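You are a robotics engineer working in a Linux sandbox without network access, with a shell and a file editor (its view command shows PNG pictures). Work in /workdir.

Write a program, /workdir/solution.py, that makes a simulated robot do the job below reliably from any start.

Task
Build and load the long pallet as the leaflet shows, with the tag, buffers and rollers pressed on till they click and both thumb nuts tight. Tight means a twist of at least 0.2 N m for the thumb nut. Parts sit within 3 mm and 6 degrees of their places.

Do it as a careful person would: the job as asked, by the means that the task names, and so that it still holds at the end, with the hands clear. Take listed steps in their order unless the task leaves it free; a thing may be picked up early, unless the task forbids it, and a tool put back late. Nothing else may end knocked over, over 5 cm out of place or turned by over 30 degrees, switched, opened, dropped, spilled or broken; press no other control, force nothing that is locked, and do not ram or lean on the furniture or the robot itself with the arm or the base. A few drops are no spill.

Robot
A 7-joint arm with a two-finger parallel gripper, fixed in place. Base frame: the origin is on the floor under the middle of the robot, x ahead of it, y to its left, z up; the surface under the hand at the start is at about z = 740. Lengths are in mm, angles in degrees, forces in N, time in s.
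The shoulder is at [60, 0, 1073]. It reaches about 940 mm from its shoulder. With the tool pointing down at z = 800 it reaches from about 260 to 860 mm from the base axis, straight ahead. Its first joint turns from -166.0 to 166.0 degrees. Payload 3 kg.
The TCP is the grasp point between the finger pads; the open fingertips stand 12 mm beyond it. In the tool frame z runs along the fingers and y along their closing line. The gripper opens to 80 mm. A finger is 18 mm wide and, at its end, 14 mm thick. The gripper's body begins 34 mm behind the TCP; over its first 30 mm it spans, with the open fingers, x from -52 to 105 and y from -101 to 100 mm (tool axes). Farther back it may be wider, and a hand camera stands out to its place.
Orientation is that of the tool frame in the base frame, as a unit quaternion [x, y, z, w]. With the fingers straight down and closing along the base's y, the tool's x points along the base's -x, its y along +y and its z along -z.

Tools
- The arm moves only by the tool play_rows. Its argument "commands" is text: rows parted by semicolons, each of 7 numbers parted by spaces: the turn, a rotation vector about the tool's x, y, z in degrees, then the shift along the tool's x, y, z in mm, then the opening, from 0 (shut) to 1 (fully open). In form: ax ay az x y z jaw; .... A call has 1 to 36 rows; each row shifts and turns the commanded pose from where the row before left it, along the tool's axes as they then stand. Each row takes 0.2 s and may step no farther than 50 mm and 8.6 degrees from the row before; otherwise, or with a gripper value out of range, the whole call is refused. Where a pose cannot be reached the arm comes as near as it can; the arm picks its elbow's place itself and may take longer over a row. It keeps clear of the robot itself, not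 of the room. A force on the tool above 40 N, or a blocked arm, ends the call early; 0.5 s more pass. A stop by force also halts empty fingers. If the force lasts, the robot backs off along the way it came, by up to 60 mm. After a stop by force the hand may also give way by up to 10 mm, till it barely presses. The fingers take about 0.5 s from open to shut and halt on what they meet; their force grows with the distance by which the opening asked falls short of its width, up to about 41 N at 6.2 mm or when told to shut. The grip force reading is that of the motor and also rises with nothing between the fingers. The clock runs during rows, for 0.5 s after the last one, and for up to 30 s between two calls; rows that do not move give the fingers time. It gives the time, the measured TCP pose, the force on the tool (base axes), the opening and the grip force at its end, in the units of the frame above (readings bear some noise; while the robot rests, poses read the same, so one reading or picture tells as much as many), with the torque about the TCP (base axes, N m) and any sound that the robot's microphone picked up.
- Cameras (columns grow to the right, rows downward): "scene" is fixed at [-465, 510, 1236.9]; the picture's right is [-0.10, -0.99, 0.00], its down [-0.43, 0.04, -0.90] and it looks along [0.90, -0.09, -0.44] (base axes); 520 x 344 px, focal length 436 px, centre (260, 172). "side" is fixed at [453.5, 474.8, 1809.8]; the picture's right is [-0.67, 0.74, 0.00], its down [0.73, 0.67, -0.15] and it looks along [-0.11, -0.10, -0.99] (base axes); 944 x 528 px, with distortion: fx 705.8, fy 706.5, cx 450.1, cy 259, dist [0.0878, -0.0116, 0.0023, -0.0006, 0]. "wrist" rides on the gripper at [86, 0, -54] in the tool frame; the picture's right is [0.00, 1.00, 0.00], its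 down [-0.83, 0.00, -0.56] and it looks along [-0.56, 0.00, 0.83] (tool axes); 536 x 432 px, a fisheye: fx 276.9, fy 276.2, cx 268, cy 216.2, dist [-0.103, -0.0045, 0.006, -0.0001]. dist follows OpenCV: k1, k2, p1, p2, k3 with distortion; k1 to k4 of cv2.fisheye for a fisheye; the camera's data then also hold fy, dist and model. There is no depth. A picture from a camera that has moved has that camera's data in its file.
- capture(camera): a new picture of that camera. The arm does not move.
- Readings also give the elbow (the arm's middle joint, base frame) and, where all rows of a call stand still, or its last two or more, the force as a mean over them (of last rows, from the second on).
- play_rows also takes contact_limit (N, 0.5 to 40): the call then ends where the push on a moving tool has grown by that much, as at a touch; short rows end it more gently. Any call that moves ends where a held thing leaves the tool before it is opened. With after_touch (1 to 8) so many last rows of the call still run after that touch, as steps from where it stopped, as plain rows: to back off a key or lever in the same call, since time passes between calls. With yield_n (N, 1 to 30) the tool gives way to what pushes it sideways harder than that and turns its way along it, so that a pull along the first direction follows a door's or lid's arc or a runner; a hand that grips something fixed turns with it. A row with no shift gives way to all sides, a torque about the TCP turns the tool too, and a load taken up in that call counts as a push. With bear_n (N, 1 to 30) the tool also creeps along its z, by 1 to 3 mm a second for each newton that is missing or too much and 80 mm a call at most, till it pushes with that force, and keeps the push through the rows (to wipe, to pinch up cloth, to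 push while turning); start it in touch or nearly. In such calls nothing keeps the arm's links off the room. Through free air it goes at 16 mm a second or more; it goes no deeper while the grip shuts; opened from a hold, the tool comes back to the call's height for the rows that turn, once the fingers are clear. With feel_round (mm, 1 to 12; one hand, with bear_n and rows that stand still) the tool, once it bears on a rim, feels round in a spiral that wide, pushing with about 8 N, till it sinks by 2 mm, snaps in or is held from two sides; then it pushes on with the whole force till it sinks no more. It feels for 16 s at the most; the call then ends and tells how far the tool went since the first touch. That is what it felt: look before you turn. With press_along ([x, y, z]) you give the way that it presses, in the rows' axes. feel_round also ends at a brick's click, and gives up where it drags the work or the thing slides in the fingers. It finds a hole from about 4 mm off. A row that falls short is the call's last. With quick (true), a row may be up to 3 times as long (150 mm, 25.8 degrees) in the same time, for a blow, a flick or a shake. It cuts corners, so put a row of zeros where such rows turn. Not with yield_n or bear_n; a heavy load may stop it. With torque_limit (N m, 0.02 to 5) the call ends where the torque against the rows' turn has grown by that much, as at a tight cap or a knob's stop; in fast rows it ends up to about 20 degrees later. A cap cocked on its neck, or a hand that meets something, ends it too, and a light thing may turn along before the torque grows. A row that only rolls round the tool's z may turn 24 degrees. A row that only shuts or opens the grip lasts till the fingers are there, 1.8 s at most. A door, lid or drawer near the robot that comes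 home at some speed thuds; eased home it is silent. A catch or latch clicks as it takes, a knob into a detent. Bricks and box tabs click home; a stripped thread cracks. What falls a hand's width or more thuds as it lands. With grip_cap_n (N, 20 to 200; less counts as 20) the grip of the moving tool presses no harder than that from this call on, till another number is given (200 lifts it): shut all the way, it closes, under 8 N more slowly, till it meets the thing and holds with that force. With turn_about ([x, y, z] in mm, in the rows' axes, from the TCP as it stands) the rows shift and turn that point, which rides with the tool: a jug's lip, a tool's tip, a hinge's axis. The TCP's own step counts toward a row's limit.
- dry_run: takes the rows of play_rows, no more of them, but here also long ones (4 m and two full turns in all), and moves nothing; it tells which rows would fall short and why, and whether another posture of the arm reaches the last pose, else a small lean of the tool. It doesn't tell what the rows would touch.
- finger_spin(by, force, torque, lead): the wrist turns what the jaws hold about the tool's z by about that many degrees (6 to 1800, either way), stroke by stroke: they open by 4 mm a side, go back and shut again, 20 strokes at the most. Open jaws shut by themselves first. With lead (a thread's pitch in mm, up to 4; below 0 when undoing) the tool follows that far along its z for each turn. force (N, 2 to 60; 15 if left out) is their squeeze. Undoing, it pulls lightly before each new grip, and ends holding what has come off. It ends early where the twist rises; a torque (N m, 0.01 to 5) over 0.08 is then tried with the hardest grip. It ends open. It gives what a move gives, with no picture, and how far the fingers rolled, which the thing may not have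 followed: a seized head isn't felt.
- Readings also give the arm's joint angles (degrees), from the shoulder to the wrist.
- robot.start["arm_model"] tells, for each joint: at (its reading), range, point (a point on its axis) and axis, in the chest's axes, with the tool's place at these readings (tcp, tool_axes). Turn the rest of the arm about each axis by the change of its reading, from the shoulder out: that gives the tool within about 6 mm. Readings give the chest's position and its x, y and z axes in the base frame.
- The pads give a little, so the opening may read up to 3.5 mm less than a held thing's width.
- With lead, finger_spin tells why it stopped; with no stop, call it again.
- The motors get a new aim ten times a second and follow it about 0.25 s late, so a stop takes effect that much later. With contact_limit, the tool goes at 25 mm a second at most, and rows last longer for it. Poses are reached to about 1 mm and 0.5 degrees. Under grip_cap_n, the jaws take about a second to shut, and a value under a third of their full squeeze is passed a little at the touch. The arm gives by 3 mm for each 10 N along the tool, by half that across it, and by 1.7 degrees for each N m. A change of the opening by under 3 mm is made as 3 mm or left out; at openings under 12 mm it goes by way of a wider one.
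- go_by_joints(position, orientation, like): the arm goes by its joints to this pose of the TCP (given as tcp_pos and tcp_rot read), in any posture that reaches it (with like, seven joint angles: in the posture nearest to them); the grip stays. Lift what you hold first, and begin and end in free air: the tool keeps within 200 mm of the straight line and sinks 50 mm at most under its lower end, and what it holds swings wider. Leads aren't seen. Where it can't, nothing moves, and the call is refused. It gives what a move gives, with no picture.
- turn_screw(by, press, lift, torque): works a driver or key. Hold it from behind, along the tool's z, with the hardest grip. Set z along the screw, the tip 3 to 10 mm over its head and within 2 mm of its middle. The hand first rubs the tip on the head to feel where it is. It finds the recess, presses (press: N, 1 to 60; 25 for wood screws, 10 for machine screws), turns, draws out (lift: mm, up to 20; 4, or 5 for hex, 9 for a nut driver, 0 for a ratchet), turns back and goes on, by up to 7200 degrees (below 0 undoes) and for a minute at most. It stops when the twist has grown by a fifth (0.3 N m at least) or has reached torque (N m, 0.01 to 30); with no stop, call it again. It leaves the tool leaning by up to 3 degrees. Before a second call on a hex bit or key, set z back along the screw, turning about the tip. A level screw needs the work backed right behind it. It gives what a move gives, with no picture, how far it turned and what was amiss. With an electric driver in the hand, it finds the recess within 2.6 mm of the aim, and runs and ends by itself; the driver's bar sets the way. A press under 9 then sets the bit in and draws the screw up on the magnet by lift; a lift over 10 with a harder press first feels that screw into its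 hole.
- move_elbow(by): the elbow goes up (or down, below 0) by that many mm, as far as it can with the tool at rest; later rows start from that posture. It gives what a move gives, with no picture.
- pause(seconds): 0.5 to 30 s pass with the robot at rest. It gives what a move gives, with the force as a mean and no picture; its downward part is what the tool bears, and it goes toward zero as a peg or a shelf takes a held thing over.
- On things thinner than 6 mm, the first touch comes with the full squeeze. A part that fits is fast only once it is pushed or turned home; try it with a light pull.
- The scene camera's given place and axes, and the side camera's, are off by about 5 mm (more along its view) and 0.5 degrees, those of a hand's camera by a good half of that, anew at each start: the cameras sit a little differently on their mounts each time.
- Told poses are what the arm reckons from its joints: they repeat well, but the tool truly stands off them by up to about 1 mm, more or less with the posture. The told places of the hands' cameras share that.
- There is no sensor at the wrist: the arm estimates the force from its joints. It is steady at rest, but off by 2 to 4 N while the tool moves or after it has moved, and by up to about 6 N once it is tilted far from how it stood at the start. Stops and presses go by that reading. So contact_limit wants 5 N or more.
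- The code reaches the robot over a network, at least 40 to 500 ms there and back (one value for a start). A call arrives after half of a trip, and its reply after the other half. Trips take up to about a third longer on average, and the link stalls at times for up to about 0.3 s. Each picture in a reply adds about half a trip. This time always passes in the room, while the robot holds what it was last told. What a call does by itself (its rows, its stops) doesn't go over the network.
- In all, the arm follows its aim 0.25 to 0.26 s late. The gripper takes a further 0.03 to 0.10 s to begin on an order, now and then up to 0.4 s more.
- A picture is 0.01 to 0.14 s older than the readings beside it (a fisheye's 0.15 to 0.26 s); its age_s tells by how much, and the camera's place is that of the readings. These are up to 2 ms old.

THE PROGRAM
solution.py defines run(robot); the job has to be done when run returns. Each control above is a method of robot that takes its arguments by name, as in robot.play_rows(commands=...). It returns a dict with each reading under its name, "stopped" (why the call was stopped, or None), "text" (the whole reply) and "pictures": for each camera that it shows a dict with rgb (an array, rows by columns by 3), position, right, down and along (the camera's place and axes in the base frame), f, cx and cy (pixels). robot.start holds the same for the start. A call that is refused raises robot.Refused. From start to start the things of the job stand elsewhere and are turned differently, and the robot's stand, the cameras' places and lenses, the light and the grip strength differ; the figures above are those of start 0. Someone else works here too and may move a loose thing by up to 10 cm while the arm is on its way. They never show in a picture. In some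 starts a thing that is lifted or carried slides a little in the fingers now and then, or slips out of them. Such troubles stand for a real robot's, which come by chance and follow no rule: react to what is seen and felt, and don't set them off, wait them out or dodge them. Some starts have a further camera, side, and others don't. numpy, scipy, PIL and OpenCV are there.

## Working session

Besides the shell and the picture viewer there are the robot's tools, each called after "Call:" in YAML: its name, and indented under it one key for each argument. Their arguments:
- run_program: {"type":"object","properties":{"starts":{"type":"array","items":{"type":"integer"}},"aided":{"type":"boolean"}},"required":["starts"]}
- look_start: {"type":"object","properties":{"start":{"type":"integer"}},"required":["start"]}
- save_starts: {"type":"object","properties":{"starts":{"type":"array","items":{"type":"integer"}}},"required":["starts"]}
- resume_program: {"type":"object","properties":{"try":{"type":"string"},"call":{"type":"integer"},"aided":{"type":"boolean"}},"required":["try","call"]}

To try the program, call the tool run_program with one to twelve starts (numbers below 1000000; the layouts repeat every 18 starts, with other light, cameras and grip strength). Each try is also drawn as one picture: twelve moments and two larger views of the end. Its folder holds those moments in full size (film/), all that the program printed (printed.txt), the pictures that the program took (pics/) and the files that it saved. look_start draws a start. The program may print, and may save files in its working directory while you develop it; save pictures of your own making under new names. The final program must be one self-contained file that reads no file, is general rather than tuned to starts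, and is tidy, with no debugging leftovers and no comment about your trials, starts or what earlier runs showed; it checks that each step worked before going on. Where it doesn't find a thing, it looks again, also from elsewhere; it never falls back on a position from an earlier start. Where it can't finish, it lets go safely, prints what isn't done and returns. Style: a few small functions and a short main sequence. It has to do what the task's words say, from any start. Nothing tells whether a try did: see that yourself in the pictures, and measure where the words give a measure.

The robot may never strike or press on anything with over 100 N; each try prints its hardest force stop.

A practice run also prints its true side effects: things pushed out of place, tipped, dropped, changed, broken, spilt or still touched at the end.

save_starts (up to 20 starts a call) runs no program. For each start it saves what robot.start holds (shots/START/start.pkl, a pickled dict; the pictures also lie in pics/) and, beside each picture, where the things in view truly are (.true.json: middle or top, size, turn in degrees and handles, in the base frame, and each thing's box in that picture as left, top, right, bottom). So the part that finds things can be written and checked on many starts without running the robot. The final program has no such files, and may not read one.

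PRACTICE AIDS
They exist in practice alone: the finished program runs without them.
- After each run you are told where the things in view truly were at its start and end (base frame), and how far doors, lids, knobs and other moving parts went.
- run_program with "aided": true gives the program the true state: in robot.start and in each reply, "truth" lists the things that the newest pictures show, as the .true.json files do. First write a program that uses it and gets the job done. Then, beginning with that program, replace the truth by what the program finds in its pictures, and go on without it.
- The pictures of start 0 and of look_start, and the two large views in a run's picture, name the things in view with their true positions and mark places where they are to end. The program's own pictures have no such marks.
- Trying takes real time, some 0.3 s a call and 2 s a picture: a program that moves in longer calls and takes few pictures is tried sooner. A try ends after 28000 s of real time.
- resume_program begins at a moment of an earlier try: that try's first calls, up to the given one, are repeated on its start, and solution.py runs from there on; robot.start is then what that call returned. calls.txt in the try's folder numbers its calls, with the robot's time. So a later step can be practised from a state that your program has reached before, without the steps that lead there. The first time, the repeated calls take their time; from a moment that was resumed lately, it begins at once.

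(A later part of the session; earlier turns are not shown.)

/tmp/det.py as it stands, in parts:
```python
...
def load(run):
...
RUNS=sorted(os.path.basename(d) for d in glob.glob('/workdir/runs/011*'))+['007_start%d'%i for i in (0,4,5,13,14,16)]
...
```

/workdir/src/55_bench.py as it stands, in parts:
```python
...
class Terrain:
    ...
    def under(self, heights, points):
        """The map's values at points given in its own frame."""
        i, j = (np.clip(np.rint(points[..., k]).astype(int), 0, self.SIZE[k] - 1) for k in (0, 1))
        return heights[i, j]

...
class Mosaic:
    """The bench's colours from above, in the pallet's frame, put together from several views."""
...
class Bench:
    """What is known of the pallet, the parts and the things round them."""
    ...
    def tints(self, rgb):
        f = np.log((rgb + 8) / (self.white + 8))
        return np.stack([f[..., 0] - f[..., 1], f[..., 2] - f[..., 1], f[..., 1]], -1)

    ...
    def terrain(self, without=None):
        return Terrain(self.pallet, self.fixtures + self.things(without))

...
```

```bash
cd /workdir && cat src/55_bench.py; cat /tmp/det.py; cat dev/lib.py dev/rec.py dev/sheet.py
```

```text
# ---------------------------------------------------------------- what lies on the bench

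@dataclass(eq=False)
class Part:
    kind: Kind
    pose: np.ndarray
    in_stand: bool = False
    seat: tuple = None  # its place on the pallet, once it sits there
    views: tuple = ()

    def outline(self):
        return self.kind.shape.plus(self.kind.stand) if self.in_stand else self.kind.shape

    def middle(self):
        return at(self.pose, self.kind.shape.middle())

    def tilt(self):
        angle = angle_between(self.pose[:3, 2], UP)
        return min(angle, 180 - angle) if self.kind.flips else angle

    def overlaps(self, other):
        sizes = [min(p.kind.shape.size()[:2]) for p in (self, other)]
        return norm(self.middle() - other.middle()) < max(sum(sizes) / 2.5, 12)


def resting(shape, turn):
    """The pose of the shape turned so, with its middle over the origin and its lowest point at z = 0."""
    T = frame(turn=turn)
    return shifted(T, -np.r_[at(T, shape.middle())[:2], at(T, shape.corners())[:, 2].min()])


def ground(points):
    """The height of the table, the board or the plate under points given in the pallet's frame."""
    on_board = (np.abs(points[..., :2] - BOARD_MIDDLE) < np.divide(BOARD_SIZE, 2)).all(-1)
    on_plate = (np.abs(points[..., :2]) < np.divide(PLATE_SIZE, 2)).all(-1)
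    return np.where(on_plate, 0.0, np.where(on_board, BOARD_TOP, TABLE_TOP))


def fill(image, points, value):
    """Paints the convex hull of points given as (row, column)."""
    cv2.fillConvexPoly(image, cv2.convexHull(np.round(points[:, 1::-1] * 16).astype(np.int32)), value, shift=4)
    return image


class Terrain:
    """How high everything stands: a map with millimetre cells, in the pallet's frame."""
    CORNER, SIZE = np.array([-800, -450]), (1600, 900)

    def __init__(self, pallet, things):
        self.to_map = frame((*-self.CORNER, 0)) @ inv(pallet)
        heights = np.full(self.SIZE, TABLE_TOP, np.float32)
        solids = [at(self.to_map @ pose, corners) for shape, pose in things for _, _, corners in shape.solids]
        for corners in sorted(solids, key=lambda c: c[:, 2].max()):
            fill(heights, corners, corners[:, 2].max())
        self.near, self.wide = (cv2.dilate(heights, cv2.getStructuringElement(cv2.MORPH_ELLIPSE, (d, d))) for d in (3, 11))

    def under(self, heights, points):
        """The map's values at points given in its own frame."""
        i, j = (np.clip(np.rint(points[..., k]).astype(int), 0, self.SIZE[k] - 1) for k in (0, 1))
        return heights[i, j]

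    def room(self, heights, poses, points):
        """For each pose, how far the lowest of the points that ride on it stays over the map."""
        T = self.to_map @ np.asarray(poses)
        p = points @ T[:, :3, :3].transpose(0, 2, 1) + T[:, None, :3, 3]
        return (p[..., 2] - self.under(heights, p)).min(1)


def likeness(tints, tint):
    """How far colours speak for this tint rather than for the board's or the table's, from 0 to 1."""
    def near(t):
        hue = 0.028 + 0.2 * np.hypot(t[0], t[1])
        return np.exp(-0.5 * (((tints - t) / (hue, hue, 0.4)) ** 2).sum(-1))
    own = near(tint)
    return own / (own + 0.02 + sum(near(t) for t in (BOARD_TINT, TABLE_TINT) if t != tint))


def footprint(shape, T, cell):
    """A filter that takes the mean under the shape less most of the mean just round it."""
    half = int(norm(shape.size()) / 2 / cell) + 5
    inside = fill(np.zeros((2 * half + 1,) * 2, np.uint8), at(T, shape.corners()) / cell + half, 1)
    ring = cv2.dilate(inside, np.ones((9, 9))) - cv2.dilate(inside, np.ones((3, 3)))
    return (inside / inside.sum() - 0.7 * ring / ring.sum()).astype(np.float32)


def peaks(score, least, count):
    found = np.argwhere((score >= cv2.dilate(score, np.ones((11, 11)))) & (score > least))
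    return sorted(map(tuple, found), key=lambda i: -score[i])[:count]


class Mosaic:
    """The bench's colours from above, in the pallet's frame, put together from several views."""
    CELL = 2.0

    def __init__(self, bench, views):
        eyes = at(inv(bench.pallet), [v.eye[:3, 3] for v in views])
        low, high = (eyes - 1.3 * eyes[:, 2:] - 60).min(0), (eyes + 1.3 * eyes[:, 2:] + 60).max(0)
        self.points = grid(np.arange(low[0], high[0], self.CELL), np.arange(max(low[1], -300), high[1], self.CELL), [0])[:, :, 0]
        self.points[..., 2] = ground(self.points) + 10
        total, weights = 0, 0
        for view, eye in zip(views, eyes):
            rgb, shown = view.onto(at(bench.pallet, self.points))
            weight = shown * (200 / norm(self.points - eye, axis=2)) ** 8
            total, weights = total + weight[..., None] * rgb, weights + weight
        self.shown = weights > 0
        self.tints = bench.tints(total / (weights[..., None] + 1e-12))

    def likeness(self, tint):
        return (likeness(self.tints, tint) * self.shown).astype(np.float32)


class Bench:
    """What is known of the pallet, the parts and the things round them."""

    def __init__(self, pallet, views):
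        self.pallet = pallet
        self.parts = []
        front = at(pallet, grid(np.arange(-150, 151, 10), np.arange(-130, -85, 10), [BOARD_TOP])[:, :, 0])
        self.white = np.median(np.vstack([rgb[shown] for rgb, shown in (v.onto(front) for v in views)]), 0)
        mosaic = Mosaic(self, views)
        table = mosaic.likeness(TABLE_TINT)
        self.table_edge = mosaic.points[0, np.argmax(table.sum(0) > 0.4 * mosaic.shown.sum(0) + 1), 1]
        self.fixtures = [(BOARD, pallet), self.find_leaflet(views), self.find_heaps(mosaic, table)]

    def tints(self, rgb):
        f = np.log((rgb + 8) / (self.white + 8))
        return np.stack([f[..., 0] - f[..., 1], f[..., 2] - f[..., 1], f[..., 1]], -1)

    def things(self, without=None):
        return [(PALLET, self.pallet)] + [(p.kind.shape, p.pose) for p in self.parts if p is not without]

    def terrain(self, without=None):
        return Terrain(self.pallet, self.fixtures + self.things(without))

    def find_leaflet(self, views):
        """The leaflet behind the board, as a staircase of boxes."""
        width, height = LEAFLET_SIZE
        along, up = np.linspace(-0.5, 0.5, 11) * (width - 12), range(15, 100, 20)
        inner = [(x, 3, 0) for x in along] + [(x, y, 0) for x in along[[0, -1]] for y in up]
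        outer = [(x, -3, 0) for x in along] + [(x, y, 0) for x in (-width / 2 - 6, width / 2 + 6) for y in up]
        lean = frame(turn=(90 - LEAFLET_LEAN, 0, 0))

        def best(places):
            feet = [self.pallet @ frame((x, y, TABLE_TOP), (0, 0, yaw)) for x, y, yaw in places]
            points, score = np.array([at(foot @ lean, inner + outer) for foot in feet]), 0
            for rgb, shown in (view.onto(points) for view in views):
                table = (likeness(self.tints(rgb), TABLE_TINT) - 0.5) * shown
                score = score + table[:, len(inner):].sum(1) - table[:, :len(inner)].sum(1)
            return places[score.argmax()], feet[score.argmax()]

        place, _ = best(grid(np.arange(-250, 251, 14), np.arange(105, 200, 6), np.arange(-9, 10, 3)).reshape(-1, 3))
        _, foot = best(place + grid(np.arange(-12, 13, 4), np.arange(-6, 7, 2), np.arange(-3, 4)).reshape(-1, 3))
        stairs = Shape(1000)
        for y, z in at(lean, [(0, s, 0) for s in range(10, height + 10, 10)])[:, 1:]:
            stairs.prism(rect(width + 8, 260 - 2 * y, 0, 125), 0, z)
        return stairs, foot

    def find_heaps(self, mosaic, table):
        """Big things on the table beside the board."""
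        x, y = mosaic.points[..., 0], mosaic.points[..., 1]
        beside = (np.abs(x) > BOARD_SIZE[0] / 2 + 5) & (y > self.table_edge + 20) & mosaic.shown
        other = (beside & (cv2.blur(table, (5, 5)) < 0.3)).astype(np.uint8)
        big = cv2.morphologyEx(other, cv2.MORPH_OPEN, cv2.getStructuringElement(cv2.MORPH_ELLIPSE, (33, 33)))
        inward = cv2.distanceTransform(big, cv2.DIST_L2, 3)[::5, ::5] * mosaic.CELL
        heaps = Shape(1000)
        for (x, y, _), depth in zip(mosaic.points[::5, ::5][inward > 0], inward[inward > 0]):
            heaps.prism(rect(10, 10, x, y), TABLE_TOP, TABLE_TOP + min(15 + depth, 55))
        return heaps, self.pallet

    def stands_out(self, part, view):
        """How well the part's colour fills its outline in the view and ends there, from 0 to 1."""
        corners = [view.pixels(at(inv(view.eye) @ part.pose, c))[:, ::-1] for _, _, c in part.outline().solids]
        inside = np.zeros(view.rgb.shape[:2], np.uint8)
        for c in corners:
            fill(inside, c, 1)
        ring = cv2.dilate(inside, np.ones((11, 11))) - cv2.dilate(inside, np.ones((5, 5)))
        within, around = (likeness(self.tints(view.rgb[zone > 0]), part.kind.tint).sum() / max(zone.sum(), 1)
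                          for zone in (inside, ring))
        return min(1.0, 1.6 * within) * (1 - 0.8 * around)

    def refine(self, part, views, play=4.0, reaches=(6, 4, 2.5, 1.5)):
        """The part as fitted to the views, and how well. It may lie aslant only on uneven ground."""
        shape = part.outline()
        under = ground(at(inv(self.pallet) @ part.pose, shape.corners()))
        uneven = not part.in_stand and (np.ptp(under) > 0 or under.max() == 0)
        rise, tilt = (4, 7) if uneven else (0.2, 0.2)
        pose, quality = fit(views, shape, part.pose, (play, play, rise, tilt, tilt, 2 * play), reaches, self.things(part))
        found = replace(part, pose=pose, views=tuple(views))
        return found, quality * np.mean([self.stands_out(found, v) for v in views])

    def guesses(self, kind, mosaic, free):
        """Parts of this kind, lying in any way, where the colours speak for one."""
        like = mosaic.likeness(kind.tint)
        for turn in ((0, 0, 0), *kind.rests):
            in_stand = kind.stand is not None and not any(turn)
            shape, lying = kind.stand if in_stand else kind.shape, resting(kind.shape, turn)
            yaws = [0] if kind.is_round and turn[1] % 180 == 0 else range(0, 180, 10)
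            scores = np.array([cv2.filter2D(like, -1, footprint(shape, spin(a) @ lying, mosaic.CELL)) for a in yaws])
            for i, j in peaks(scores.max(0) * free, 0.25, len(kind.seats) + 3):
                foot = frame(mosaic.points[i, j] - 10 * UP, (0, 0, yaws[scores[:, i, j].argmax()]))
                one_sided = not kind.flips and 0 < norm(turn) < 180
                for back in (0, 180)[:1 + one_sided]:
                    yield Part(kind, self.pallet @ foot @ spin(back) @ lying, in_stand)

    def missing(self):
        return [k for k in STEPS if sum(p.kind is k for p in self.parts) < len(k.seats)]

    def candidates(self, views):
        mosaic, terrain, found = Mosaic(self, views), self.terrain(), []
        tops = terrain.under(terrain.near, mosaic.points[..., :2] - terrain.CORNER)
        free = (tops < ground(mosaic.points) + 9) & (mosaic.points[..., 1] > self.table_edge + 5)
        for kind in self.missing():
            for guess in self.guesses(kind, mosaic, free):
                showing = [v for v in views if v.shows(at(inv(v.eye), [guess.middle()]))[0]]
                nearest = sorted(showing, key=lambda v: norm(v.eye[:3, 3] - guess.middle()))[:2]
                if nearest:
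                    part, quality = self.refine(guess, nearest, 6, (7, 5, 3, 2, 1.5))
                    found.append((quality * (1.2 if part.tilt() < 25 else 1), part))
        return sorted(found, key=lambda f: -f[0])
import sys; sys.path.insert(0,'/workdir/dev')
from lib import *
import os
def load(run):
    f='/workdir/tmp/%s.pkl'%run
    if not os.path.exists(f):
        pallet,view,arm=replay(run);i0=arm.robot.i
        pics=[]
        for k in range(5):
            c=i0+2*k+2; pics.append((arm.robot.log[c-1][2],arm.robot.log[c][2]['pictures']['wrist']))
        pickle.dump((pallet,arm.correction,arm.mount,pics,arm.robot.start),open(f,'wb'))
    pallet,corr,mount,pics,start=pickle.load(open(f,'rb'))
    arm=Arm(Fake([(0,0,start)]));arm.correction=corr;arm.mount=mount;V=[]
    for r,p in pics: arm.read(r);V.append(arm.look(p))
    return pallet,V
RUNS=sorted(os.path.basename(d) for d in glob.glob('/workdir/runs/011*'))+['007_start%d'%i for i in (0,4,5,13,14,16)]
if __name__=='__main__':
  for run in RUNS[int(sys.argv[1]):int(sys.argv[2])]:
    st=int(run.split('start')[1]);pallet,V=load(run)
    t0=time.time();b=Bench(pallet,V);t1=time.time()
    found=b.candidates(V);t2=time.time()
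    print(run,'%.1f %.1f'%(t1-t0,t2-t1),len(found),'leaflet',at(inv(pallet),b.fixtures[0][1][:3,3]),round(bearing((inv(pallet)@b.fixtures[0][1])[:3,0])))
    T=truth(st);s='  edge %d:'%b.table_edge
    for k in STEPS:
        good=[];bad=[];seen=[]
        for q,p in found:
            if p.kind is not k: continue
            if any(p.overlaps(o) for o in seen): continue
            seen.append(p)
            d,t=min(((norm(p.middle()-t['centre']),t) for t in T if k.name.split()[-1] in t['name']),key=lambda x:x[0])
            if d<12: good.append('%.2f'%q+('(%.0fmm)'%d if d>3 else '')+('(tilt %d/%d)'%(p.tilt(),t['tilt']) if abs(p.tilt()-t['tilt'])>5 else ''))
            else: bad.append('%.2f(%d,%d)'%(q,*at(inv(pallet),p.middle())[:2]))
        s+=' | '+k.name[:3]+' '+' '.join(good)+(' MISSING' if len(good)<len(k.seats) else '')+(' X'+bad[0] if bad and float(bad[0][:4])>.2 else '')
    print(s)
import glob,pickle,json,sys,time
exec(compile(''.join(open(f).read() for f in sorted(glob.glob('/workdir/src/*.py'))),'sol','exec'))
from cam import tagframe
np.set_printoptions(suppress=True,linewidth=200,precision=2)
def true_pallet(i):
    o,R=tagframe(i%18);return frame(o+R@[-305,57,765],(0,0,-45))
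def truth(i):
    T={}
    for c in ['side','wrist','scene']:
        for t in json.load(open(f'/workdir/shots/{i%18}/pics/000_{c}.true.json'))['things']: T[(t['name'],tuple(t['centre']))]=t
    return [t for t in T.values() if 'board' not in t['name']]
def overlay(v,items,k=3,gain=1.3):
    im=cv2.resize(cv2.convertScaleAbs(v.rgb[:,:,::-1],alpha=gain),None,fx=k,fy=k,interpolation=cv2.INTER_CUBIC)
    for sh,P in items:
        T=inv(v.eye)@P;e=sh.seen_edges(inv(T)[:3,3]);q=at(T,e[:,:3]);q=q[v.shows(q)]
        for p in v.pixels(q): cv2.circle(im,tuple(int(round(x)) for x in ((p+.5)*k-.5)*8),5,(0,255,0),-1,cv2.LINE_AA,3)
    return im
class Fake:
    def __init__(s,log): s.start=log[0][2]; s.log=log; s.i=0
    def __getattr__(s,n):
        def f(**k): s.i+=1; return s.log[s.i][2]
        return f
def replay(run):
    log=pickle.load(open(glob.glob('/workdir/runs/%s*/log.pkl'%run)[0],'rb'))
    arm=Arm(Fake(log));pallet=calibrate(arm,find_pallet(arm))
    def view(c):
        while not log[c][2].get('pictures'): c+=1
        k=c
        while 'tcp_pos' not in log[k][2]: k-=1
        arm.read(log[k][2]); return arm.look(log[c][2]['pictures']['wrist'])
    return pallet,view,arm


# ======== development only
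import pickle, traceback
PLAIN=('stopped','text','t','tcp_pos','tcp_rot','force','wrist_torque','gripper_width','grip_force','joint angles','elbow',"joints allow a turn about the tool's z of",'chest position','chest axes','truth','pictures','mean force','stops so far')
class Recorder:
    def __init__(self, robot):
        self._r=robot; self.start=robot.start; self.Refused=robot.Refused; self.log=[('start',{},robot.start)]
    def __getattr__(self, name):
        f=getattr(self._r,name)
        def call(**kw):
            try: r=f(**kw)
            except Exception as e:
                self.log.append((name,kw,{'refused':str(e),'pictures':{}})); raise
            self.log.append((name,kw,r))
            if name not in ('capture',):
                extra={k.replace('the tool went since the first touch','went'):v for k,v in r.items() if k not in PLAIN and not k.startswith('stopped')}
                opts=' '.join('%s=%s'%(k,np.round(v,2)) for k,v in kw.items() if k!='commands')
                stop=(r['stopped'] or '').replace('stopped in ','').replace('the force on the tool ','').split(';')[0].split(' (')[0][:70]
                note(' #%d'%(len(self.log)-1),name[:4],len(kw.get('commands','').split(';')),opts,'t',r.get('t'),r.get('tcp_pos'),'F',r.get('force'),'w',r.get('gripper_width'),stop,extra or '')
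            else: note(' #%d'%(len(self.log)-1),'capture')
            return r
        return call
def note(*a):
    with open('notes.txt','a') as f: print(*a,file=f)
def recorded(main):
    def run(robot):
        np.set_printoptions(suppress=True,linewidth=200,precision=2)
        rec=Recorder(robot)
        try: main(rec)
        finally: pickle.dump(rec.log,open('log.pkl','wb'))
    return run
import sys; sys.path.insert(0,'/workdir/dev')
from lib import *
# usage: sheet.py run call[,call..] [x0,y0,x1,y1] [scale]
log=pickle.load(open(glob.glob('/workdir/runs/%s*/log.pkl'%sys.argv[1])[0],'rb'))
box=[int(v) for v in sys.argv[3].split(',')] if len(sys.argv)>3 else (0,0,536,432)
k=float(sys.argv[4]) if len(sys.argv)>4 else 1
tiles=[]
for c in sys.argv[2].split(','):
    c=int(c)
    while not log[c][2].get('pictures'): c+=1
    im=list(log[c][2]['pictures'].values())[0]['rgb'][box[1]:box[3],box[0]:box[2],::-1]
    im=cv2.resize(cv2.convertScaleAbs(im,alpha=1.25),None,fx=k,fy=k,interpolation=cv2.INTER_CUBIC)
    cv2.putText(im,'#%d'%c,(5,20),0,.7,(0,255,0),2);tiles.append(im)
n=max(1,min(len(tiles),1650//tiles[0].shape[1]))
while len(tiles)%n: tiles.append(tiles[0]*0)
cv2.imwrite('/workdir/tmp/a.png',np.vstack([np.hstack(tiles[i:i+n]) for i in range(0,len(tiles),n)]))
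```

```bash
cd /workdir && cat dev/exp8.py; cat dev/exp9.py; ls runs; python3 - <<'E'
import json
for t in json.load(open('/workdir/shots/4/pics/000_side.true.json'))['things']: print(t)
E
```

```text
def P(x,y,z,yaw): return frame((x,y,z+.7),(0,0,yaw))
def rel(T,A): 
    D=inv(A)@T; return D[:3,3].round(2),turn_of(D).round(1)
def take(arm,pallet,shape,pose,yaw,height,size,cap=200):
    G=hand_pose(at(pose,(0,0,height)),yaw)
    arm.opening=min(80,size+16)
    top=arm.aim.copy();top[2,3]=pallet[2,3]+85
    over_=G.copy();over_[2,3]=pallet[2,3]+85
    arm.move(top,over_,shifted(G,30*UP),rest=1)
    v=arm.look()
    new,q=fit([v],shape,pose,(4,4,.3,.01,.01,3))
    note('seen',rel(new,pose),round(q,2))
    G=hand_pose(at(new,(0,0,height)),yaw+turn_of(inv(pose)@new)[2]*(shape.__dict__.get('flat',0)))
    arm.move(G,step=15,rest=1)
    arm.grip(0,grip_cap_n=cap)
    held=inv(arm.pose)@new
    held[1,3]=0
    up=arm.aim.copy();up[2,3]=pallet[2,3]+85
    arm.move(shifted(arm.aim,25*UP),step=10)
    arm.move(up,rest=1)
    v=arm.look()
    h,q=fit([v],shape,v.tool@held,(2,.5,1,.5,3,.5),axes=v.tool,reaches=(4,3,2,1.5))
    note('held',rel(inv(v.tool)@h,np.eye(4))[0],held[:3,3],turn_of(inv(v.tool)@h@inv(held)),round(q,2))
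    return inv(v.tool)@h
def hover(arm,pallet,shape,held,pos,yaw):
    G=hand_pose((0,0,0),yaw); G[:3,3]=at(pallet,pos)-G[:3,:3]@held[:3,3]
    up=G.copy();up[2,3]=pallet[2,3]+85
    arm.move(up,G,rest=2)
    v=arm.look()
    h,q=fit([v],shape,v.tool@held,(1,.5,.5,.5,2,.5),axes=v.tool,reaches=(3,2,1.5),covers=[(PALLET,pallet)])
    p,q2=fit([v],PALLET,pallet,(1,1,.5,.1,.1,.3),reaches=(3,2,1.5),covers=[(shape,h)])
    note('hover part in pallet',rel(h,p),'pallet',rel(p,pallet),round(q,2),round(q2,2),'tool',rel(v.tool,arm.pose))
    miss=at(p,pos)-h[:3,3]; miss[2]=0
    arm.move(shifted(arm.aim,miss),rest=1)
    return inv(v.tool)@h
def depth(arm,pallet,held,what):
    note(what,'part at',rel(arm.pose@held,pallet)[0],arm.reply['text'][-330:] if 0 else '')
def down(arm,mm,**o): return arm.move(shifted(arm.aim,-mm*UP),step=4,**o)
def leave(arm,pallet,size):
    arm.look()
    arm.grip(size+8)
    arm.move(shifted(arm.aim,40*UP),step=20,rest=1);arm.aim=arm.pose;arm.look()
def feel(arm,pallet,held,n,r=2):
    arm.play([arm.aim]*3,bear_n=n,feel_round=r);depth(arm,pallet,held,'feel')
def thumb(arm,pallet,pos,yaw,opening,n):
    arm.grip(opening)
    arm.move(hand_pose(at(pallet,pos)+15*UP,yaw),step=20,rest=1)
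    down(arm,8,contact_limit=6);depth(arm,pallet,frame((0,0,11.7)),'thumb touch')
    arm.play([arm.aim]*12,bear_n=n);depth(arm,pallet,frame((0,0,11.7)),'thumb')
    arm.move(shifted(arm.aim,40*UP),step=20,rest=1);arm.aim=arm.pose;arm.look()
@recorded
def run(robot):
    arm=Arm(robot)
    pallet=calibrate(arm,find_pallet(arm))
    Y=bearing(pallet[:3,1])
    s=tag_shape();held=take(arm,pallet,s,P(656,211,748,0),Y-90,23,20)
    held=hover(arm,pallet,s,held,(-94,0,4),Y-90)
    feel(arm,pallet,held,25)
    leave(arm,pallet,20)
    thumb(arm,pallet,(-94,0,14),Y-90,0,28)
    s=buffer_shape();s.flat=1;held=take(arm,pallet,s,P(517,282,748,-43),-43,18,36)
    held=hover(arm,pallet,s,held,(-122,0,17),Y-90)
    feel(arm,pallet,held,25)
    leave(arm,pallet,36)
    thumb(arm,pallet,(-124,0,19),Y-90,0,28)
    s=buffer_shape();s.flat=1;held=take(arm,pallet,s,P(558,237,748,28),28,18,36)
    held=hover(arm,pallet,s,held,(122,0,17),Y-90)
    down(arm,20,contact_limit=6);depth(arm,pallet,held,'touch')
    for n in (8,14,20,26):
        arm.play([arm.aim]*6,bear_n=n);depth(arm,pallet,held,'bear %d'%n)
    leave(arm,pallet,36)
    s=dowel_shape();held=take(arm,pallet,s,P(571,296,748,0),Y,33,8)
    held=hover(arm,pallet,s,held,(-62,29,4),Y)
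    feel(arm,pallet,held,10)
    leave(arm,pallet,8)
    s=block_shape();s.flat=1;held=take(arm,pallet,s,P(299,639,748,-47),-47,15,38)
    held=hover(arm,pallet,s,held,(0,29,29),Y-90)
    feel(arm,pallet,held,10)
    leave(arm,pallet,38)
    s=nut_shape();held=take(arm,pallet,s,P(670,300,748,0),Y,18,26)
    held=hover(arm,pallet,s,held,(62,29,28),Y)
    feel(arm,pallet,held,10)
    arm.look()
    for k in range(3):
        arm.read(robot.finger_spin(by=1000,force=15,torque=0.3,lead=1.25));arm.aim=arm.pose;note(arm.reply['wrist_torque'],arm.reply['joint angles']);depth(arm,pallet,held,'spin')
        arm.look()
    arm.opening=arm.width
    leave(arm,pallet,26)
    s=strip_shape();s.flat=1;held=take(arm,pallet,s,P(251,590,748,-48),-48,18,30)
    held=hover(arm,pallet,s,held,(0,29,20),Y-90)
    feel(arm,pallet,held,10)
    leave(arm,pallet,30)
import time
@recorded
def run(robot):
    t0=time.time()
    arm=Arm(robot)
    pallet=find_pallet(arm)
    pallet=calibrate(arm,pallet)
    note(pallet[:3,3],turn_of(pallet),arm.correction[:3,3],turn_of(arm.correction))
    for x in (370,230,60,-110,-280):
        arm.move(over(pallet,(x,-85,170)),rest=1);arm.look()
    note('wall',t0,time.time()-t0)
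002_start8
003_start8
004_start8
005_start0
006_start0
007_start0
007_start10
007_start13
007_start14
007_start16
007_start4
007_start5
007_start9
008_start0
009_start0
010_start12
011_start19
011_start20
011_start21
011_start22
011_start23
011_start24
011_start27
011_start28
011_start31
011_start32
{'name': 'dowel pin', 'centre': [501.0, 437.0, 765.0], 'size': [8.0, 8.0, 34.0], 'yaw': -45.0, 'tilt': 0, 'foot_top_z': [748.0, 782.0]}
{'name': 'nest block', 'centre': [279.0, 831.0, 756.0], 'size': [150.0, 38.0, 16.0], 'yaw': -43.0, 'tilt': 0, 'foot_top_z': [748.0, 764.0], 'box': [518, 377, 594, 430]}
{'name': 'terminal strip', 'centre': [180.0, 732.0, 756.0], 'size': [88.0, 30.0, 16.0], 'yaw': -48.0, 'tilt': 0, 'foot_top_z': [748.0, 764.0], 'box': [564, 323, 611, 360]}
{'name': 'nest block', 'centre': [228.0, 780.0, 756.0], 'size': [150.0, 38.0, 16.0], 'yaw': -47.0, 'tilt': 0, 'foot_top_z': [748.0, 764.0], 'box': [534, 344, 610, 399]}
{'name': 'terminal strip', 'centre': [181.0, 591.0, 755.0], 'size': [88.0, 30.0, 16.0], 'yaw': 89.0, 'tilt': 11, 'foot_top_z': [740.0, 771.0], 'box': [550, 253, 579, 298]}
{'name': 'sensor flag', 'centre': [537.0, 304.0, 768.0], 'size': [19.0, 5.0, 40.0], 'yaw': -45.0, 'tilt': 0, 'foot_top_z': [748.0, 787.0], 'box': [352, 189, 363, 197]}
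{'name': 'corner roller', 'centre': [582.0, 500.0, 755.0], 'size': [22.0, 22.0, 14.0], 'yaw': -43.0, 'tilt': 0, 'foot_top_z': [748.0, 762.0], 'box': [359, 286, 372, 296]}
{'name': 'corner roller', 'centre': [422.0, 400.0, 755.0], 'size': [22.0, 22.0, 14.0], 'yaw': -112.0, 'tilt': 0, 'foot_top_z': [748.0, 762.0], 'box': [420, 216, 431, 228]}
{'name': 'corner roller', 'centre': [344.0, 468.0, 755.0], 'size': [22.0, 22.0, 14.0], 'yaw': 123.0, 'tilt': 0, 'foot_top_z': [748.0, 762.0], 'box': [466, 236, 477, 248]}
{'name': 'corner roller', 'centre': [545.0, 453.0, 755.0], 'size': [22.0, 22.0, 14.0], 'yaw': -102.0, 'tilt': 0, 'foot_top_z': [748.0, 762.0], 'box': [370, 259, 382, 270]}
{'name': 'end buffer', 'centre': [587.0, 564.0, 757.0], 'size': [16.0, 36.0, 18.0], 'yaw': 42.0, 'tilt': 0, 'foot_top_z': [748.0, 766.0], 'box': [363, 314, 382, 330]}
{'name': 'thumb nut', 'centre': [694.0, 402.0, 756.0], 'size': [26.0, 26.0, 16.0], 'yaw': -31.0, 'tilt': 0, 'foot_top_z': [748.0, 764.0], 'box': [291, 255, 305, 269]}
{'name': 'end buffer', 'centre': [470.0, 326.0, 757.0], 'size': [16.0, 36.0, 18.0], 'yaw': 149.0, 'tilt': 0, 'foot_top_z': [748.0, 766.0], 'box': [386, 185, 399, 205]}
{'name': 'thumb nut', 'centre': [511.0, 248.0, 753.0], 'size': [26.0, 26.0, 16.0], 'yaw': 137.0, 'tilt': 90, 'foot_top_z': [737.0, 768.0], 'box': [357, 158, 371, 171]}
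{'name': 'data tag', 'centre': [585.0, 352.0, 758.0], 'size': [20.0, 20.0, 21.0], 'yaw': -45.0, 'tilt': 0, 'foot_top_z': [748.0, 769.0], 'box': [337, 218, 348, 228]}
{'name': 'pallet kit board', 'centre': [385.0, 583.0, 751.0], 'size': [700.0, 270.0, 23.0], 'yaw': -45.0, 'tilt': 0, 'foot_top_z': [740.0, 763.0], 'box': [287, 166, 652, 443]}
```

View /workdir/start0/pics/000_side.png

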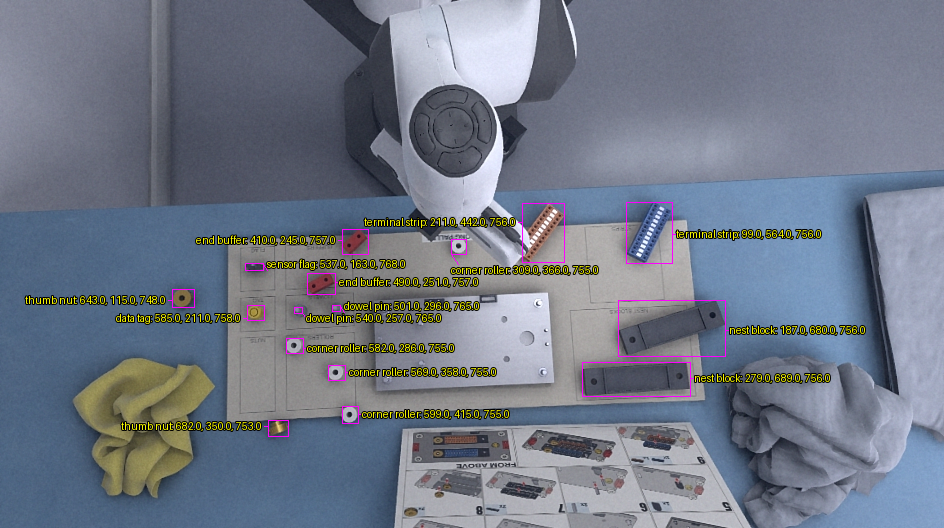

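```bash
cd /workdir && cp /tmp/det.py dev/det.py && cat > /tmp/m1.py <<'E'
import sys; sys.path.insert(0,'/workdir/dev')
from det import *
tiles=[]
for run in sys.argv[1:]:
    pallet,V=load([r for r in RUNS if r.endswith('start'+run)][0])
    b=Bench(pallet,V); m=Mosaic(b,V)
    t=m.tints; g=t[...,2]; rgb=np.exp(np.stack([t[...,0]+g,g,t[...,1]+g],-1))*(b.white+8)-8
    im=np.clip(rgb*m.shown[...,None]*1.2,0,255).astype(np.uint8)
    ter=b.terrain(); h=ter.under(ter.near,m.points[...,:2]-ter.CORNER)
    for lv,c in ((-12,(255,0,0)),(15,(0,255,0))):
        e=cv2.morphologyEx((h>lv).astype(np.uint8),cv2.MORPH_GRADIENT,np.ones((2,2)))
        im[e>0]=c
    j=np.argmin(abs(m.points[0,:,1]-b.table_edge)); im[:,j]=(255,255,0)
    im=np.ascontiguousarray(im.transpose(1,0,2)[::-1,:,::-1]); im=cv2.resize(im,(800,int(800*im.shape[0]/im.shape[1])))[:320]
    im=cv2.copyMakeBorder(im,0,320-im.shape[0],0,0,0)
    cv2.putText(im,run,(5,20),0,.7,(0,255,0),2);tiles.append(im)
cv2.imwrite('/workdir/tmp/a.png',np.vstack([np.hstack(tiles[i:i+2]) for i in range(0,len(tiles),2)]))
E
python3 /tmp/m1.py 19 20 22 27 28 32
```

```text
(no output)
```

View /workdir/tmp/a.png

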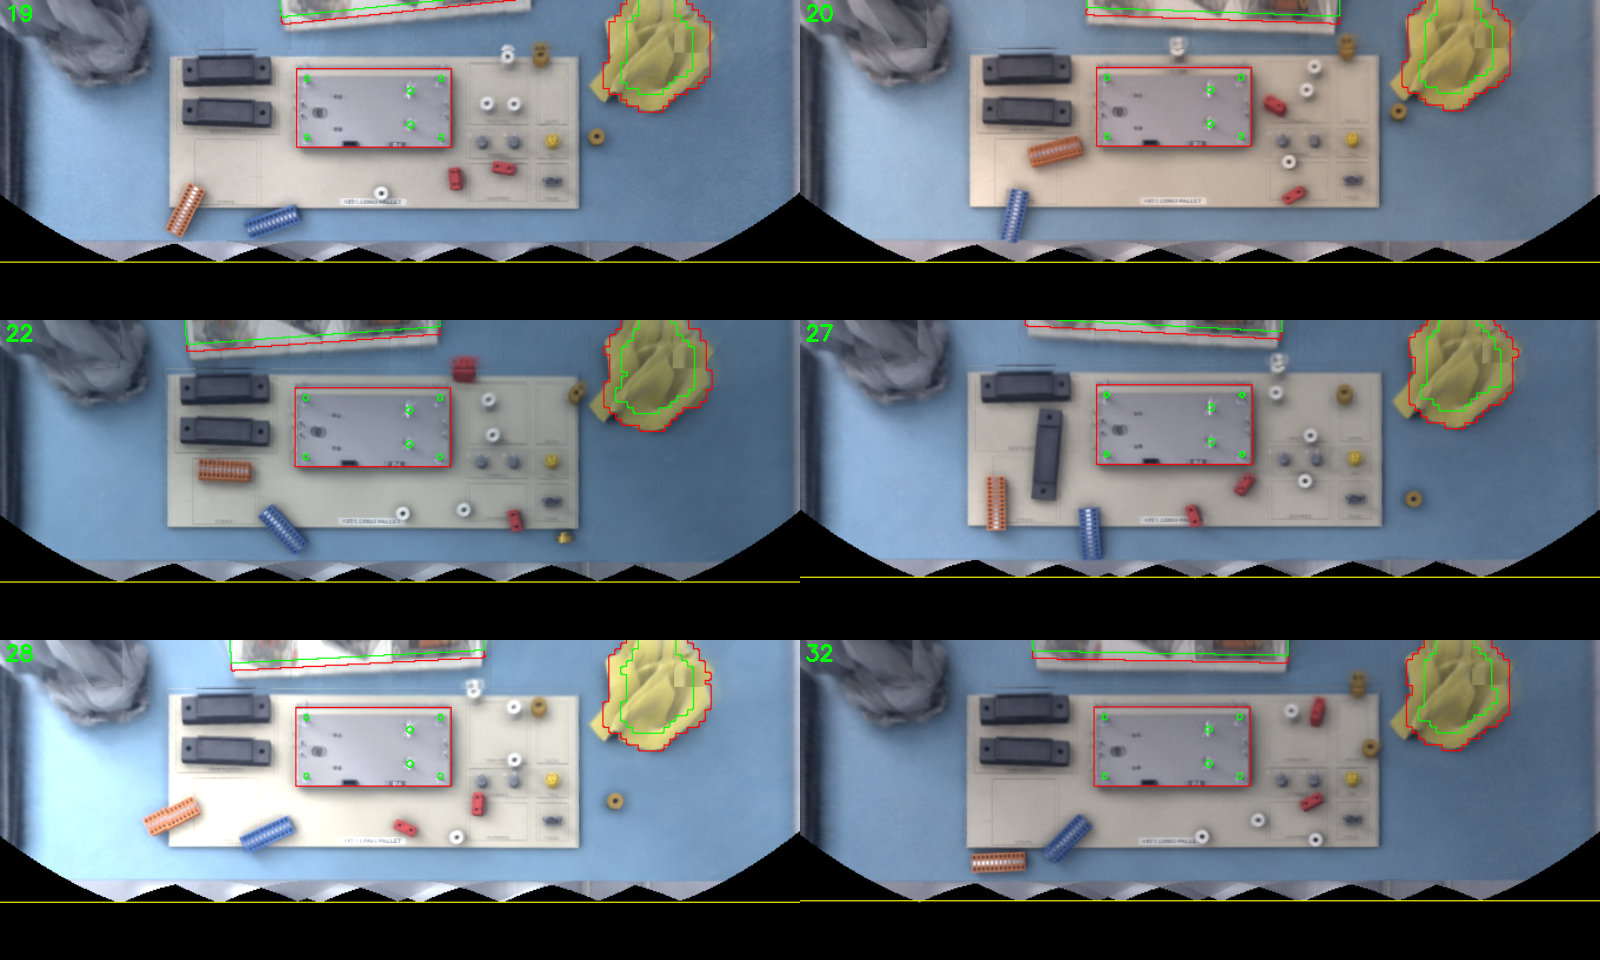

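```bash
cd /workdir && cat > /tmp/m2.py <<'E'
import sys; sys.path.insert(0,'/workdir/dev')
from det import *
for run in RUNS:
    pallet,V=load(run)
    b=Bench(pallet,V); m=Mosaic(b,V)
    x,y=m.points[...,0],m.points[...,1]
    def med(z): 
        z=z&m.shown
        return (np.median(m.tints[z],0), (np.percentile(m.tints[z],90,0)-np.percentile(m.tints[z],10,0))[:2]) if z.any() else None
    print(run[4:],'front',*med((abs(x)<300)&(y<-185)&(y>-215)),'L',med((x<-370)&(x>-500)&(y<0)&(y>-150))[0],'R',med((x>370)&(x<500)&(y<0)&(y>-150))[0],'rag',med((x<-420)&(x>-520)&(y>90)&(y<150))[0],'floor',(med((abs(x)<300)&(y<-248)) or [0])[0])
E
python3 /tmp/m2.py
```

```text
start19 front [-0.24  0.23 -0.24] [0.04 0.09] L [-0.22  0.21 -0.07] R [-0.24  0.24 -0.43] rag [-0.08  0.15 -0.52] floor [-0.05  0.13 -0.16]
start20 front [-0.24  0.23 -0.26] [0.02 0.02] L [-0.22  0.22 -0.02] R [-0.24  0.24 -0.43] rag [-0.08  0.15 -0.58] floor [-0.05  0.13 -0.27]
start21 front [-0.24  0.22 -0.19] [0.02 0.02] L [-0.22  0.21 -0.06] R [-0.25  0.24 -0.48] rag [-0.07  0.15 -0.6 ] floor [-0.05  0.14 -0.25]
start22 front [-0.24  0.22 -0.22] [0.02 0.02] L [-0.22  0.21 -0.11] R [-0.25  0.24 -0.49] rag [-0.08  0.15 -0.55] floor [-0.05  0.13 -0.19]
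start23 front [-0.24  0.23 -0.29] [0.02 0.02] L [-0.22  0.21 -0.06] R [-0.24  0.24 -0.46] rag [-0.08  0.16 -0.55] floor [-0.05  0.14 -0.25]
start24 front [-0.23  0.23 -0.25] [0.02 0.02] L [-0.22  0.21 -0.06] R [-0.24  0.24 -0.47] rag [-0.08  0.16 -0.59] floor [-0.05  0.13 -0.21]
start27 front [-0.24  0.23 -0.26] [0.02 0.02] L [-0.23  0.21 -0.  ] R [-0.25  0.24 -0.44] rag [-0.08  0.15 -0.58] floor [-0.06  0.13 -0.24]
start28 front [-0.24  0.22 -0.28] [0.01 0.01] L [-0.22  0.21 -0.  ] R [-0.25  0.23 -0.43] rag [-0.08  0.15 -0.53] floor [-0.05  0.13 -0.21]
start31 front [-0.24  0.23 -0.3 ] [0.02 0.1 ] L [-0.23  0.22 -0.04] R [-0.25  0.24 -0.38] rag [-0.08  0.15 -0.54] floor [-0.06  0.13 -0.28]
start32 front [-0.24  0.23 -0.25] [0.03 0.02] L [-0.23  0.22 -0.08] R [-0.25  0.24 -0.41] rag [-0.07  0.15 -0.58] floor [-0.06  0.13 -0.23]
start0 front [-0.24  0.22 -0.23] [0.02 0.02] L [-0.23  0.22  0.03] R [-0.25  0.24 -0.42] rag [-0.08  0.15 -0.5 ] floor 0
start4 front [-0.23  0.23 -0.28] [0.02 0.03] L [-0.23  0.22 -0.08] R [-0.24  0.24 -0.41] rag [-0.07  0.15 -0.57] floor 0
start5 front [-0.24  0.23 -0.27] [0.02 0.02] L [-0.23  0.22 -0.01] R [-0.25  0.24 -0.46] rag [-0.08  0.15 -0.64] floor 0
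start13 front [-0.24  0.23 -0.27] [0.03 0.11] L [-0.22  0.22 -0.  ] R [-0.25  0.24 -0.5 ] rag [-0.08  0.16 -0.58] floor 0
start14 front [-0.23  0.23 -0.27] [0.04 0.02] L [-0.23  0.22 -0.06] R [-0.24  0.24 -0.46] rag [-0.08  0.15 -0.59] floor 0
start16 front [-0.23  0.22 -0.26] [0.03 0.03] L [-0.22  0.21 -0.08] R [-0.24  0.23 -0.47] rag [-0.07  0.14 -0.56] floor 0
```

```bash
cd /workdir && grep -v capture runs/010_start12/notes.txt | grep -E "part at|bear_n|contact_limit|fing|hover|held " | cut -c1-210 | head -70; python3 - <<'E'
import pickle,glob
for f in glob.glob('/workdir/runs/00[2-5]*/log.pkl'):
    try: log=pickle.load(open(f,'rb'))
    except Exception as e: continue
    for l in log:
        if l[0]=='dry_run': print(f,l[2]); break
E
grep -h -i "short" runs/00[2-4]*/printed.txt | head -4 | cut -c1-400
```

```text
held [-0.25  0.01 23.37] [-0.27  0.   23.92] [-0.07  2.95  0.  ] 0.53
hover part in pallet (array([-93.47,   0.1 ,   4.21]), array([ 1.8,  3.1, 45.2])) pallet (array([-0.38, -0.02,  0.05]), array([-0., -0.,  0.])) 0.57 0.61 tool (array([-0.04, -0.  ,  0.02]), array([-0.,  0.,  0.
 #26 play 3 bear_n=25 feel_round=2 t 50.8 [417.5, 528.5, 782.8] F [3.1, 3.4, -3.0] w 18.8 row 3: it sank and bears again, or is held from two sides {'went': [4.1, -5.2, -6.5]}
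feel part at [-88.13  -0.13  -7.45] 
 #33 play 2 contact_limit=6 t 58.3 [413.6, 533.6, 795.9] F [0.4, 0.7, 0.2] w 0.0 row 2: changed by as much as was asked 
thumb touch part at [-94.31   0.25  17.27] 
 #34 play 12 bear_n=28 t 61.5 [416.1, 535.2, 795.7] F [-0.7, -4.8, 28.8] w 0.0  
thumb part at [-93.71   3.29  17.08] 
held [-0.74  0.15 18.29] [ 0.    0.   18.28] [-0.08  1.35  0.05] 0.78
hover part in pallet (array([-121.97,   -0.68,   17.11]), array([0.3, 1.7, 0.4])) pallet (array([-0.53, -0.06,  0.11]), array([ 0., -0., -0.])) 0.84 0.62 tool (array([ 0.15,  0.06, -0.  ]), array([-0.1,  0. , -
 #47 play 3 bear_n=25 feel_round=2 t 83.0 [394.3, 552.2, 783.9] F [0.6, 4.3, -1.3] w 35.6 row 3: it sank and bears again, or is held from two sides {'went': [0.6, -1.7, -13.0], 'heard': 'snap'}
feel part at [-120.45   -0.13   -1.32] 
 #54 play 2 contact_limit=6 t 90.8 [392.6, 554.2, 795.7] F [1.7, 0.6, 0.2] w 0.0 row 2: changed by as much as was asked 
thumb touch part at [-123.71   -0.01   17.01] 
 #55 play 12 bear_n=28 t 94.0 [393.0, 554.6, 795.6] F [-4.2, -10.2, 27.1] w 0.0  
thumb part at [-123.74    0.56   16.91] 
held [ 0.42  0.11 17.61] [ 1.04  0.   17.44] [-0.07  0.43  0.01] 0.9
hover part in pallet (array([121.6 ,   0.73,  16.25]), array([-0.1,  1.1,  0. ])) pallet (array([-0.04, -0.06,  0.17]), array([ 0. , -0. ,  0.1])) 0.84 0.56 tool (array([-0.11, -0.36, -0.04]), array([-0.1, -0. 
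 #68 play 5 contact_limit=6 t 111.9 [566.8, 380.2, 796.6] F [1.8, 0.9, 0.1] w 35.6 row 3: changed by as much as was asked 
touch part at [121.9    0.25  12.53] 
 #69 play 6 bear_n=8 t 113.9 [567.1, 380.4, 796.5] F [-1.4, -1.0, 7.6] w 35.6  
bear 8 part at [121.99   0.65  12.43] 
 #70 play 6 bear_n=14 t 115.8 [567.3, 380.6, 796.5] F [-3.4, -2.4, 13.6] w 35.6  
bear 14 part at [121.99   0.93  12.43] 
 #71 play 6 bear_n=20 t 117.8 [567.7, 379.4, 783.5] F [-5.1, -4.6, 19.9] w 35.6  {'heard': 'snap'}
bear 20 part at [123.15   0.38  -0.56] 
 #72 play 6 bear_n=26 t 119.8 [567.8, 379.4, 783.5] F [-7.1, -5.4, 25.0] w 35.6  
bear 26 part at [123.18   0.44  -0.56] 
held [-0.61  0.42 32.18] [ 0.19  0.   32.79] [-0.18  0.37  0.  ] 0.73
hover part in pallet (array([-62.27,  28.07,   3.49]), array([-0.3,  0.3, 45. ])) pallet (array([-0.04,  0.42,  0.34]), array([ 0.1, -0.1,  0. ])) 0.59 0.57 tool (array([-0.01,  0.17, -0.33]), array([-0.1, -0.1
 #87 play 3 bear_n=10 feel_round=2 t 156.9 [456.9, 530.7, 788.4] F [1.2, 1.4, 8.4] w 7.0  {'went': [-0.6, -0.5, -1.0]}
feel part at [-62.12  29.54 -10.64] 
held [ 0.07  0.17 15.02] [-0.18  0.   15.35] [ 0.02 -0.06  0.15] 0.58
hover part in pallet (array([-0.03, 29.11, 29.2 ]), array([ 0.1,  0.1, -0.4])) pallet (array([-0.07,  0.25, -0.14]), array([ 0. , -0.1,  0.1])) 0.56 0.46 tool (array([ 0.16, -0.11, -0.09]), array([0. , 0.1, 0. 
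 #102 play 3 bear_n=10 feel_round=2 t 182.8 [500.7, 486.3, 782.2] F [2.2, 3.1, -2.3] w 37.7 row 3: it sank and bears again, or is held from two sides {'went': [-0.4, -1.7, 0.0]}
feel part at [ 0.68 28.88  0.47] 
held [ 1.02  0.18 17.69] [ 0.27  0.   18.16] [ 0.06 -0.53 -0.  ] 0.7
hover part in pallet (array([62.51, 28.47, 28.22]), array([ 0.2, -0.2, 44.5])) pallet (array([-0.31,  0.32,  0.3 ]), array([0.1, 0. , 0.1])) 0.82 0.57 tool (array([ 0.2 ,  0.06, -0.23]), array([-0.1, -0.1,  0. 
 #117 play 3 bear_n=10 feel_round=2 t 207.4 [545.1, 444.3, 804.2] F [2.1, 0.9, 0.9] w 25.1 row 3: it sank and bears again, or is held from two sides {'went': [-0.2, -0.1, 0.0]}
feel part at [61.54 29.11 20.01] 
 #119 fing 1 by=1000 force=15 torque=0.3 lead=1.25 t 269.6 [544.5, 443.2, 800.3] F [0.7, 0.1, 0.0] w 39.8  {'fingers rolled': 1000.0, 'strokes': 7}
spin part at [60.87 29.65 16.13] 
 #121 fing 1 by=1000 force=15 torque=0.3 lead=1.25 t 337.5 [544.1, 443.2, 795.5] F [-0.1, 2.7, -0.6] w 38.8  {'fingers rolled': 1000.0, 'strokes': 7}
spin part at [61.24 27.87 11.3 ] 
 #123 fing 1 by=1000 force=15 torque=0.3 lead=1.25 t 397.4 [544.5, 443.3, 794.1] F [0.5, 2.7, -0.1] w 38.7 the twist at the wrist rose to the torque asked for {'fingers rolled': 551.0, 'strokes': 8}
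spin part at [61.2  28.44  9.9 ] 
held [-0.48  0.15 17.25] [-0.41  0.   17.87] [ 0.16  0.02 -0.04] 0.51
hover part in pallet (array([-0.07, 28.83, 20.06]), array([ 0.4,  0.5, -0.3])) pallet (array([0.16, 0.2 , 0.04]), array([-0. , -0.1, -0.2])) 0.49 0.46 tool (array([ 0.09, -0.05,  0.19]), array([-0. ,  0. , -0.2
 #139 play 3 bear_n=10 feel_round=2 t 425.0 [501.0, 485.1, 797.5] F [1.5, 1.2, -1.5] w 29.2 row 3: it sank and bears again, or is held from two sides {'went': [0.7, -2.7, -2.4]}
feel part at [ 2.31 28.23 13.66] 
```

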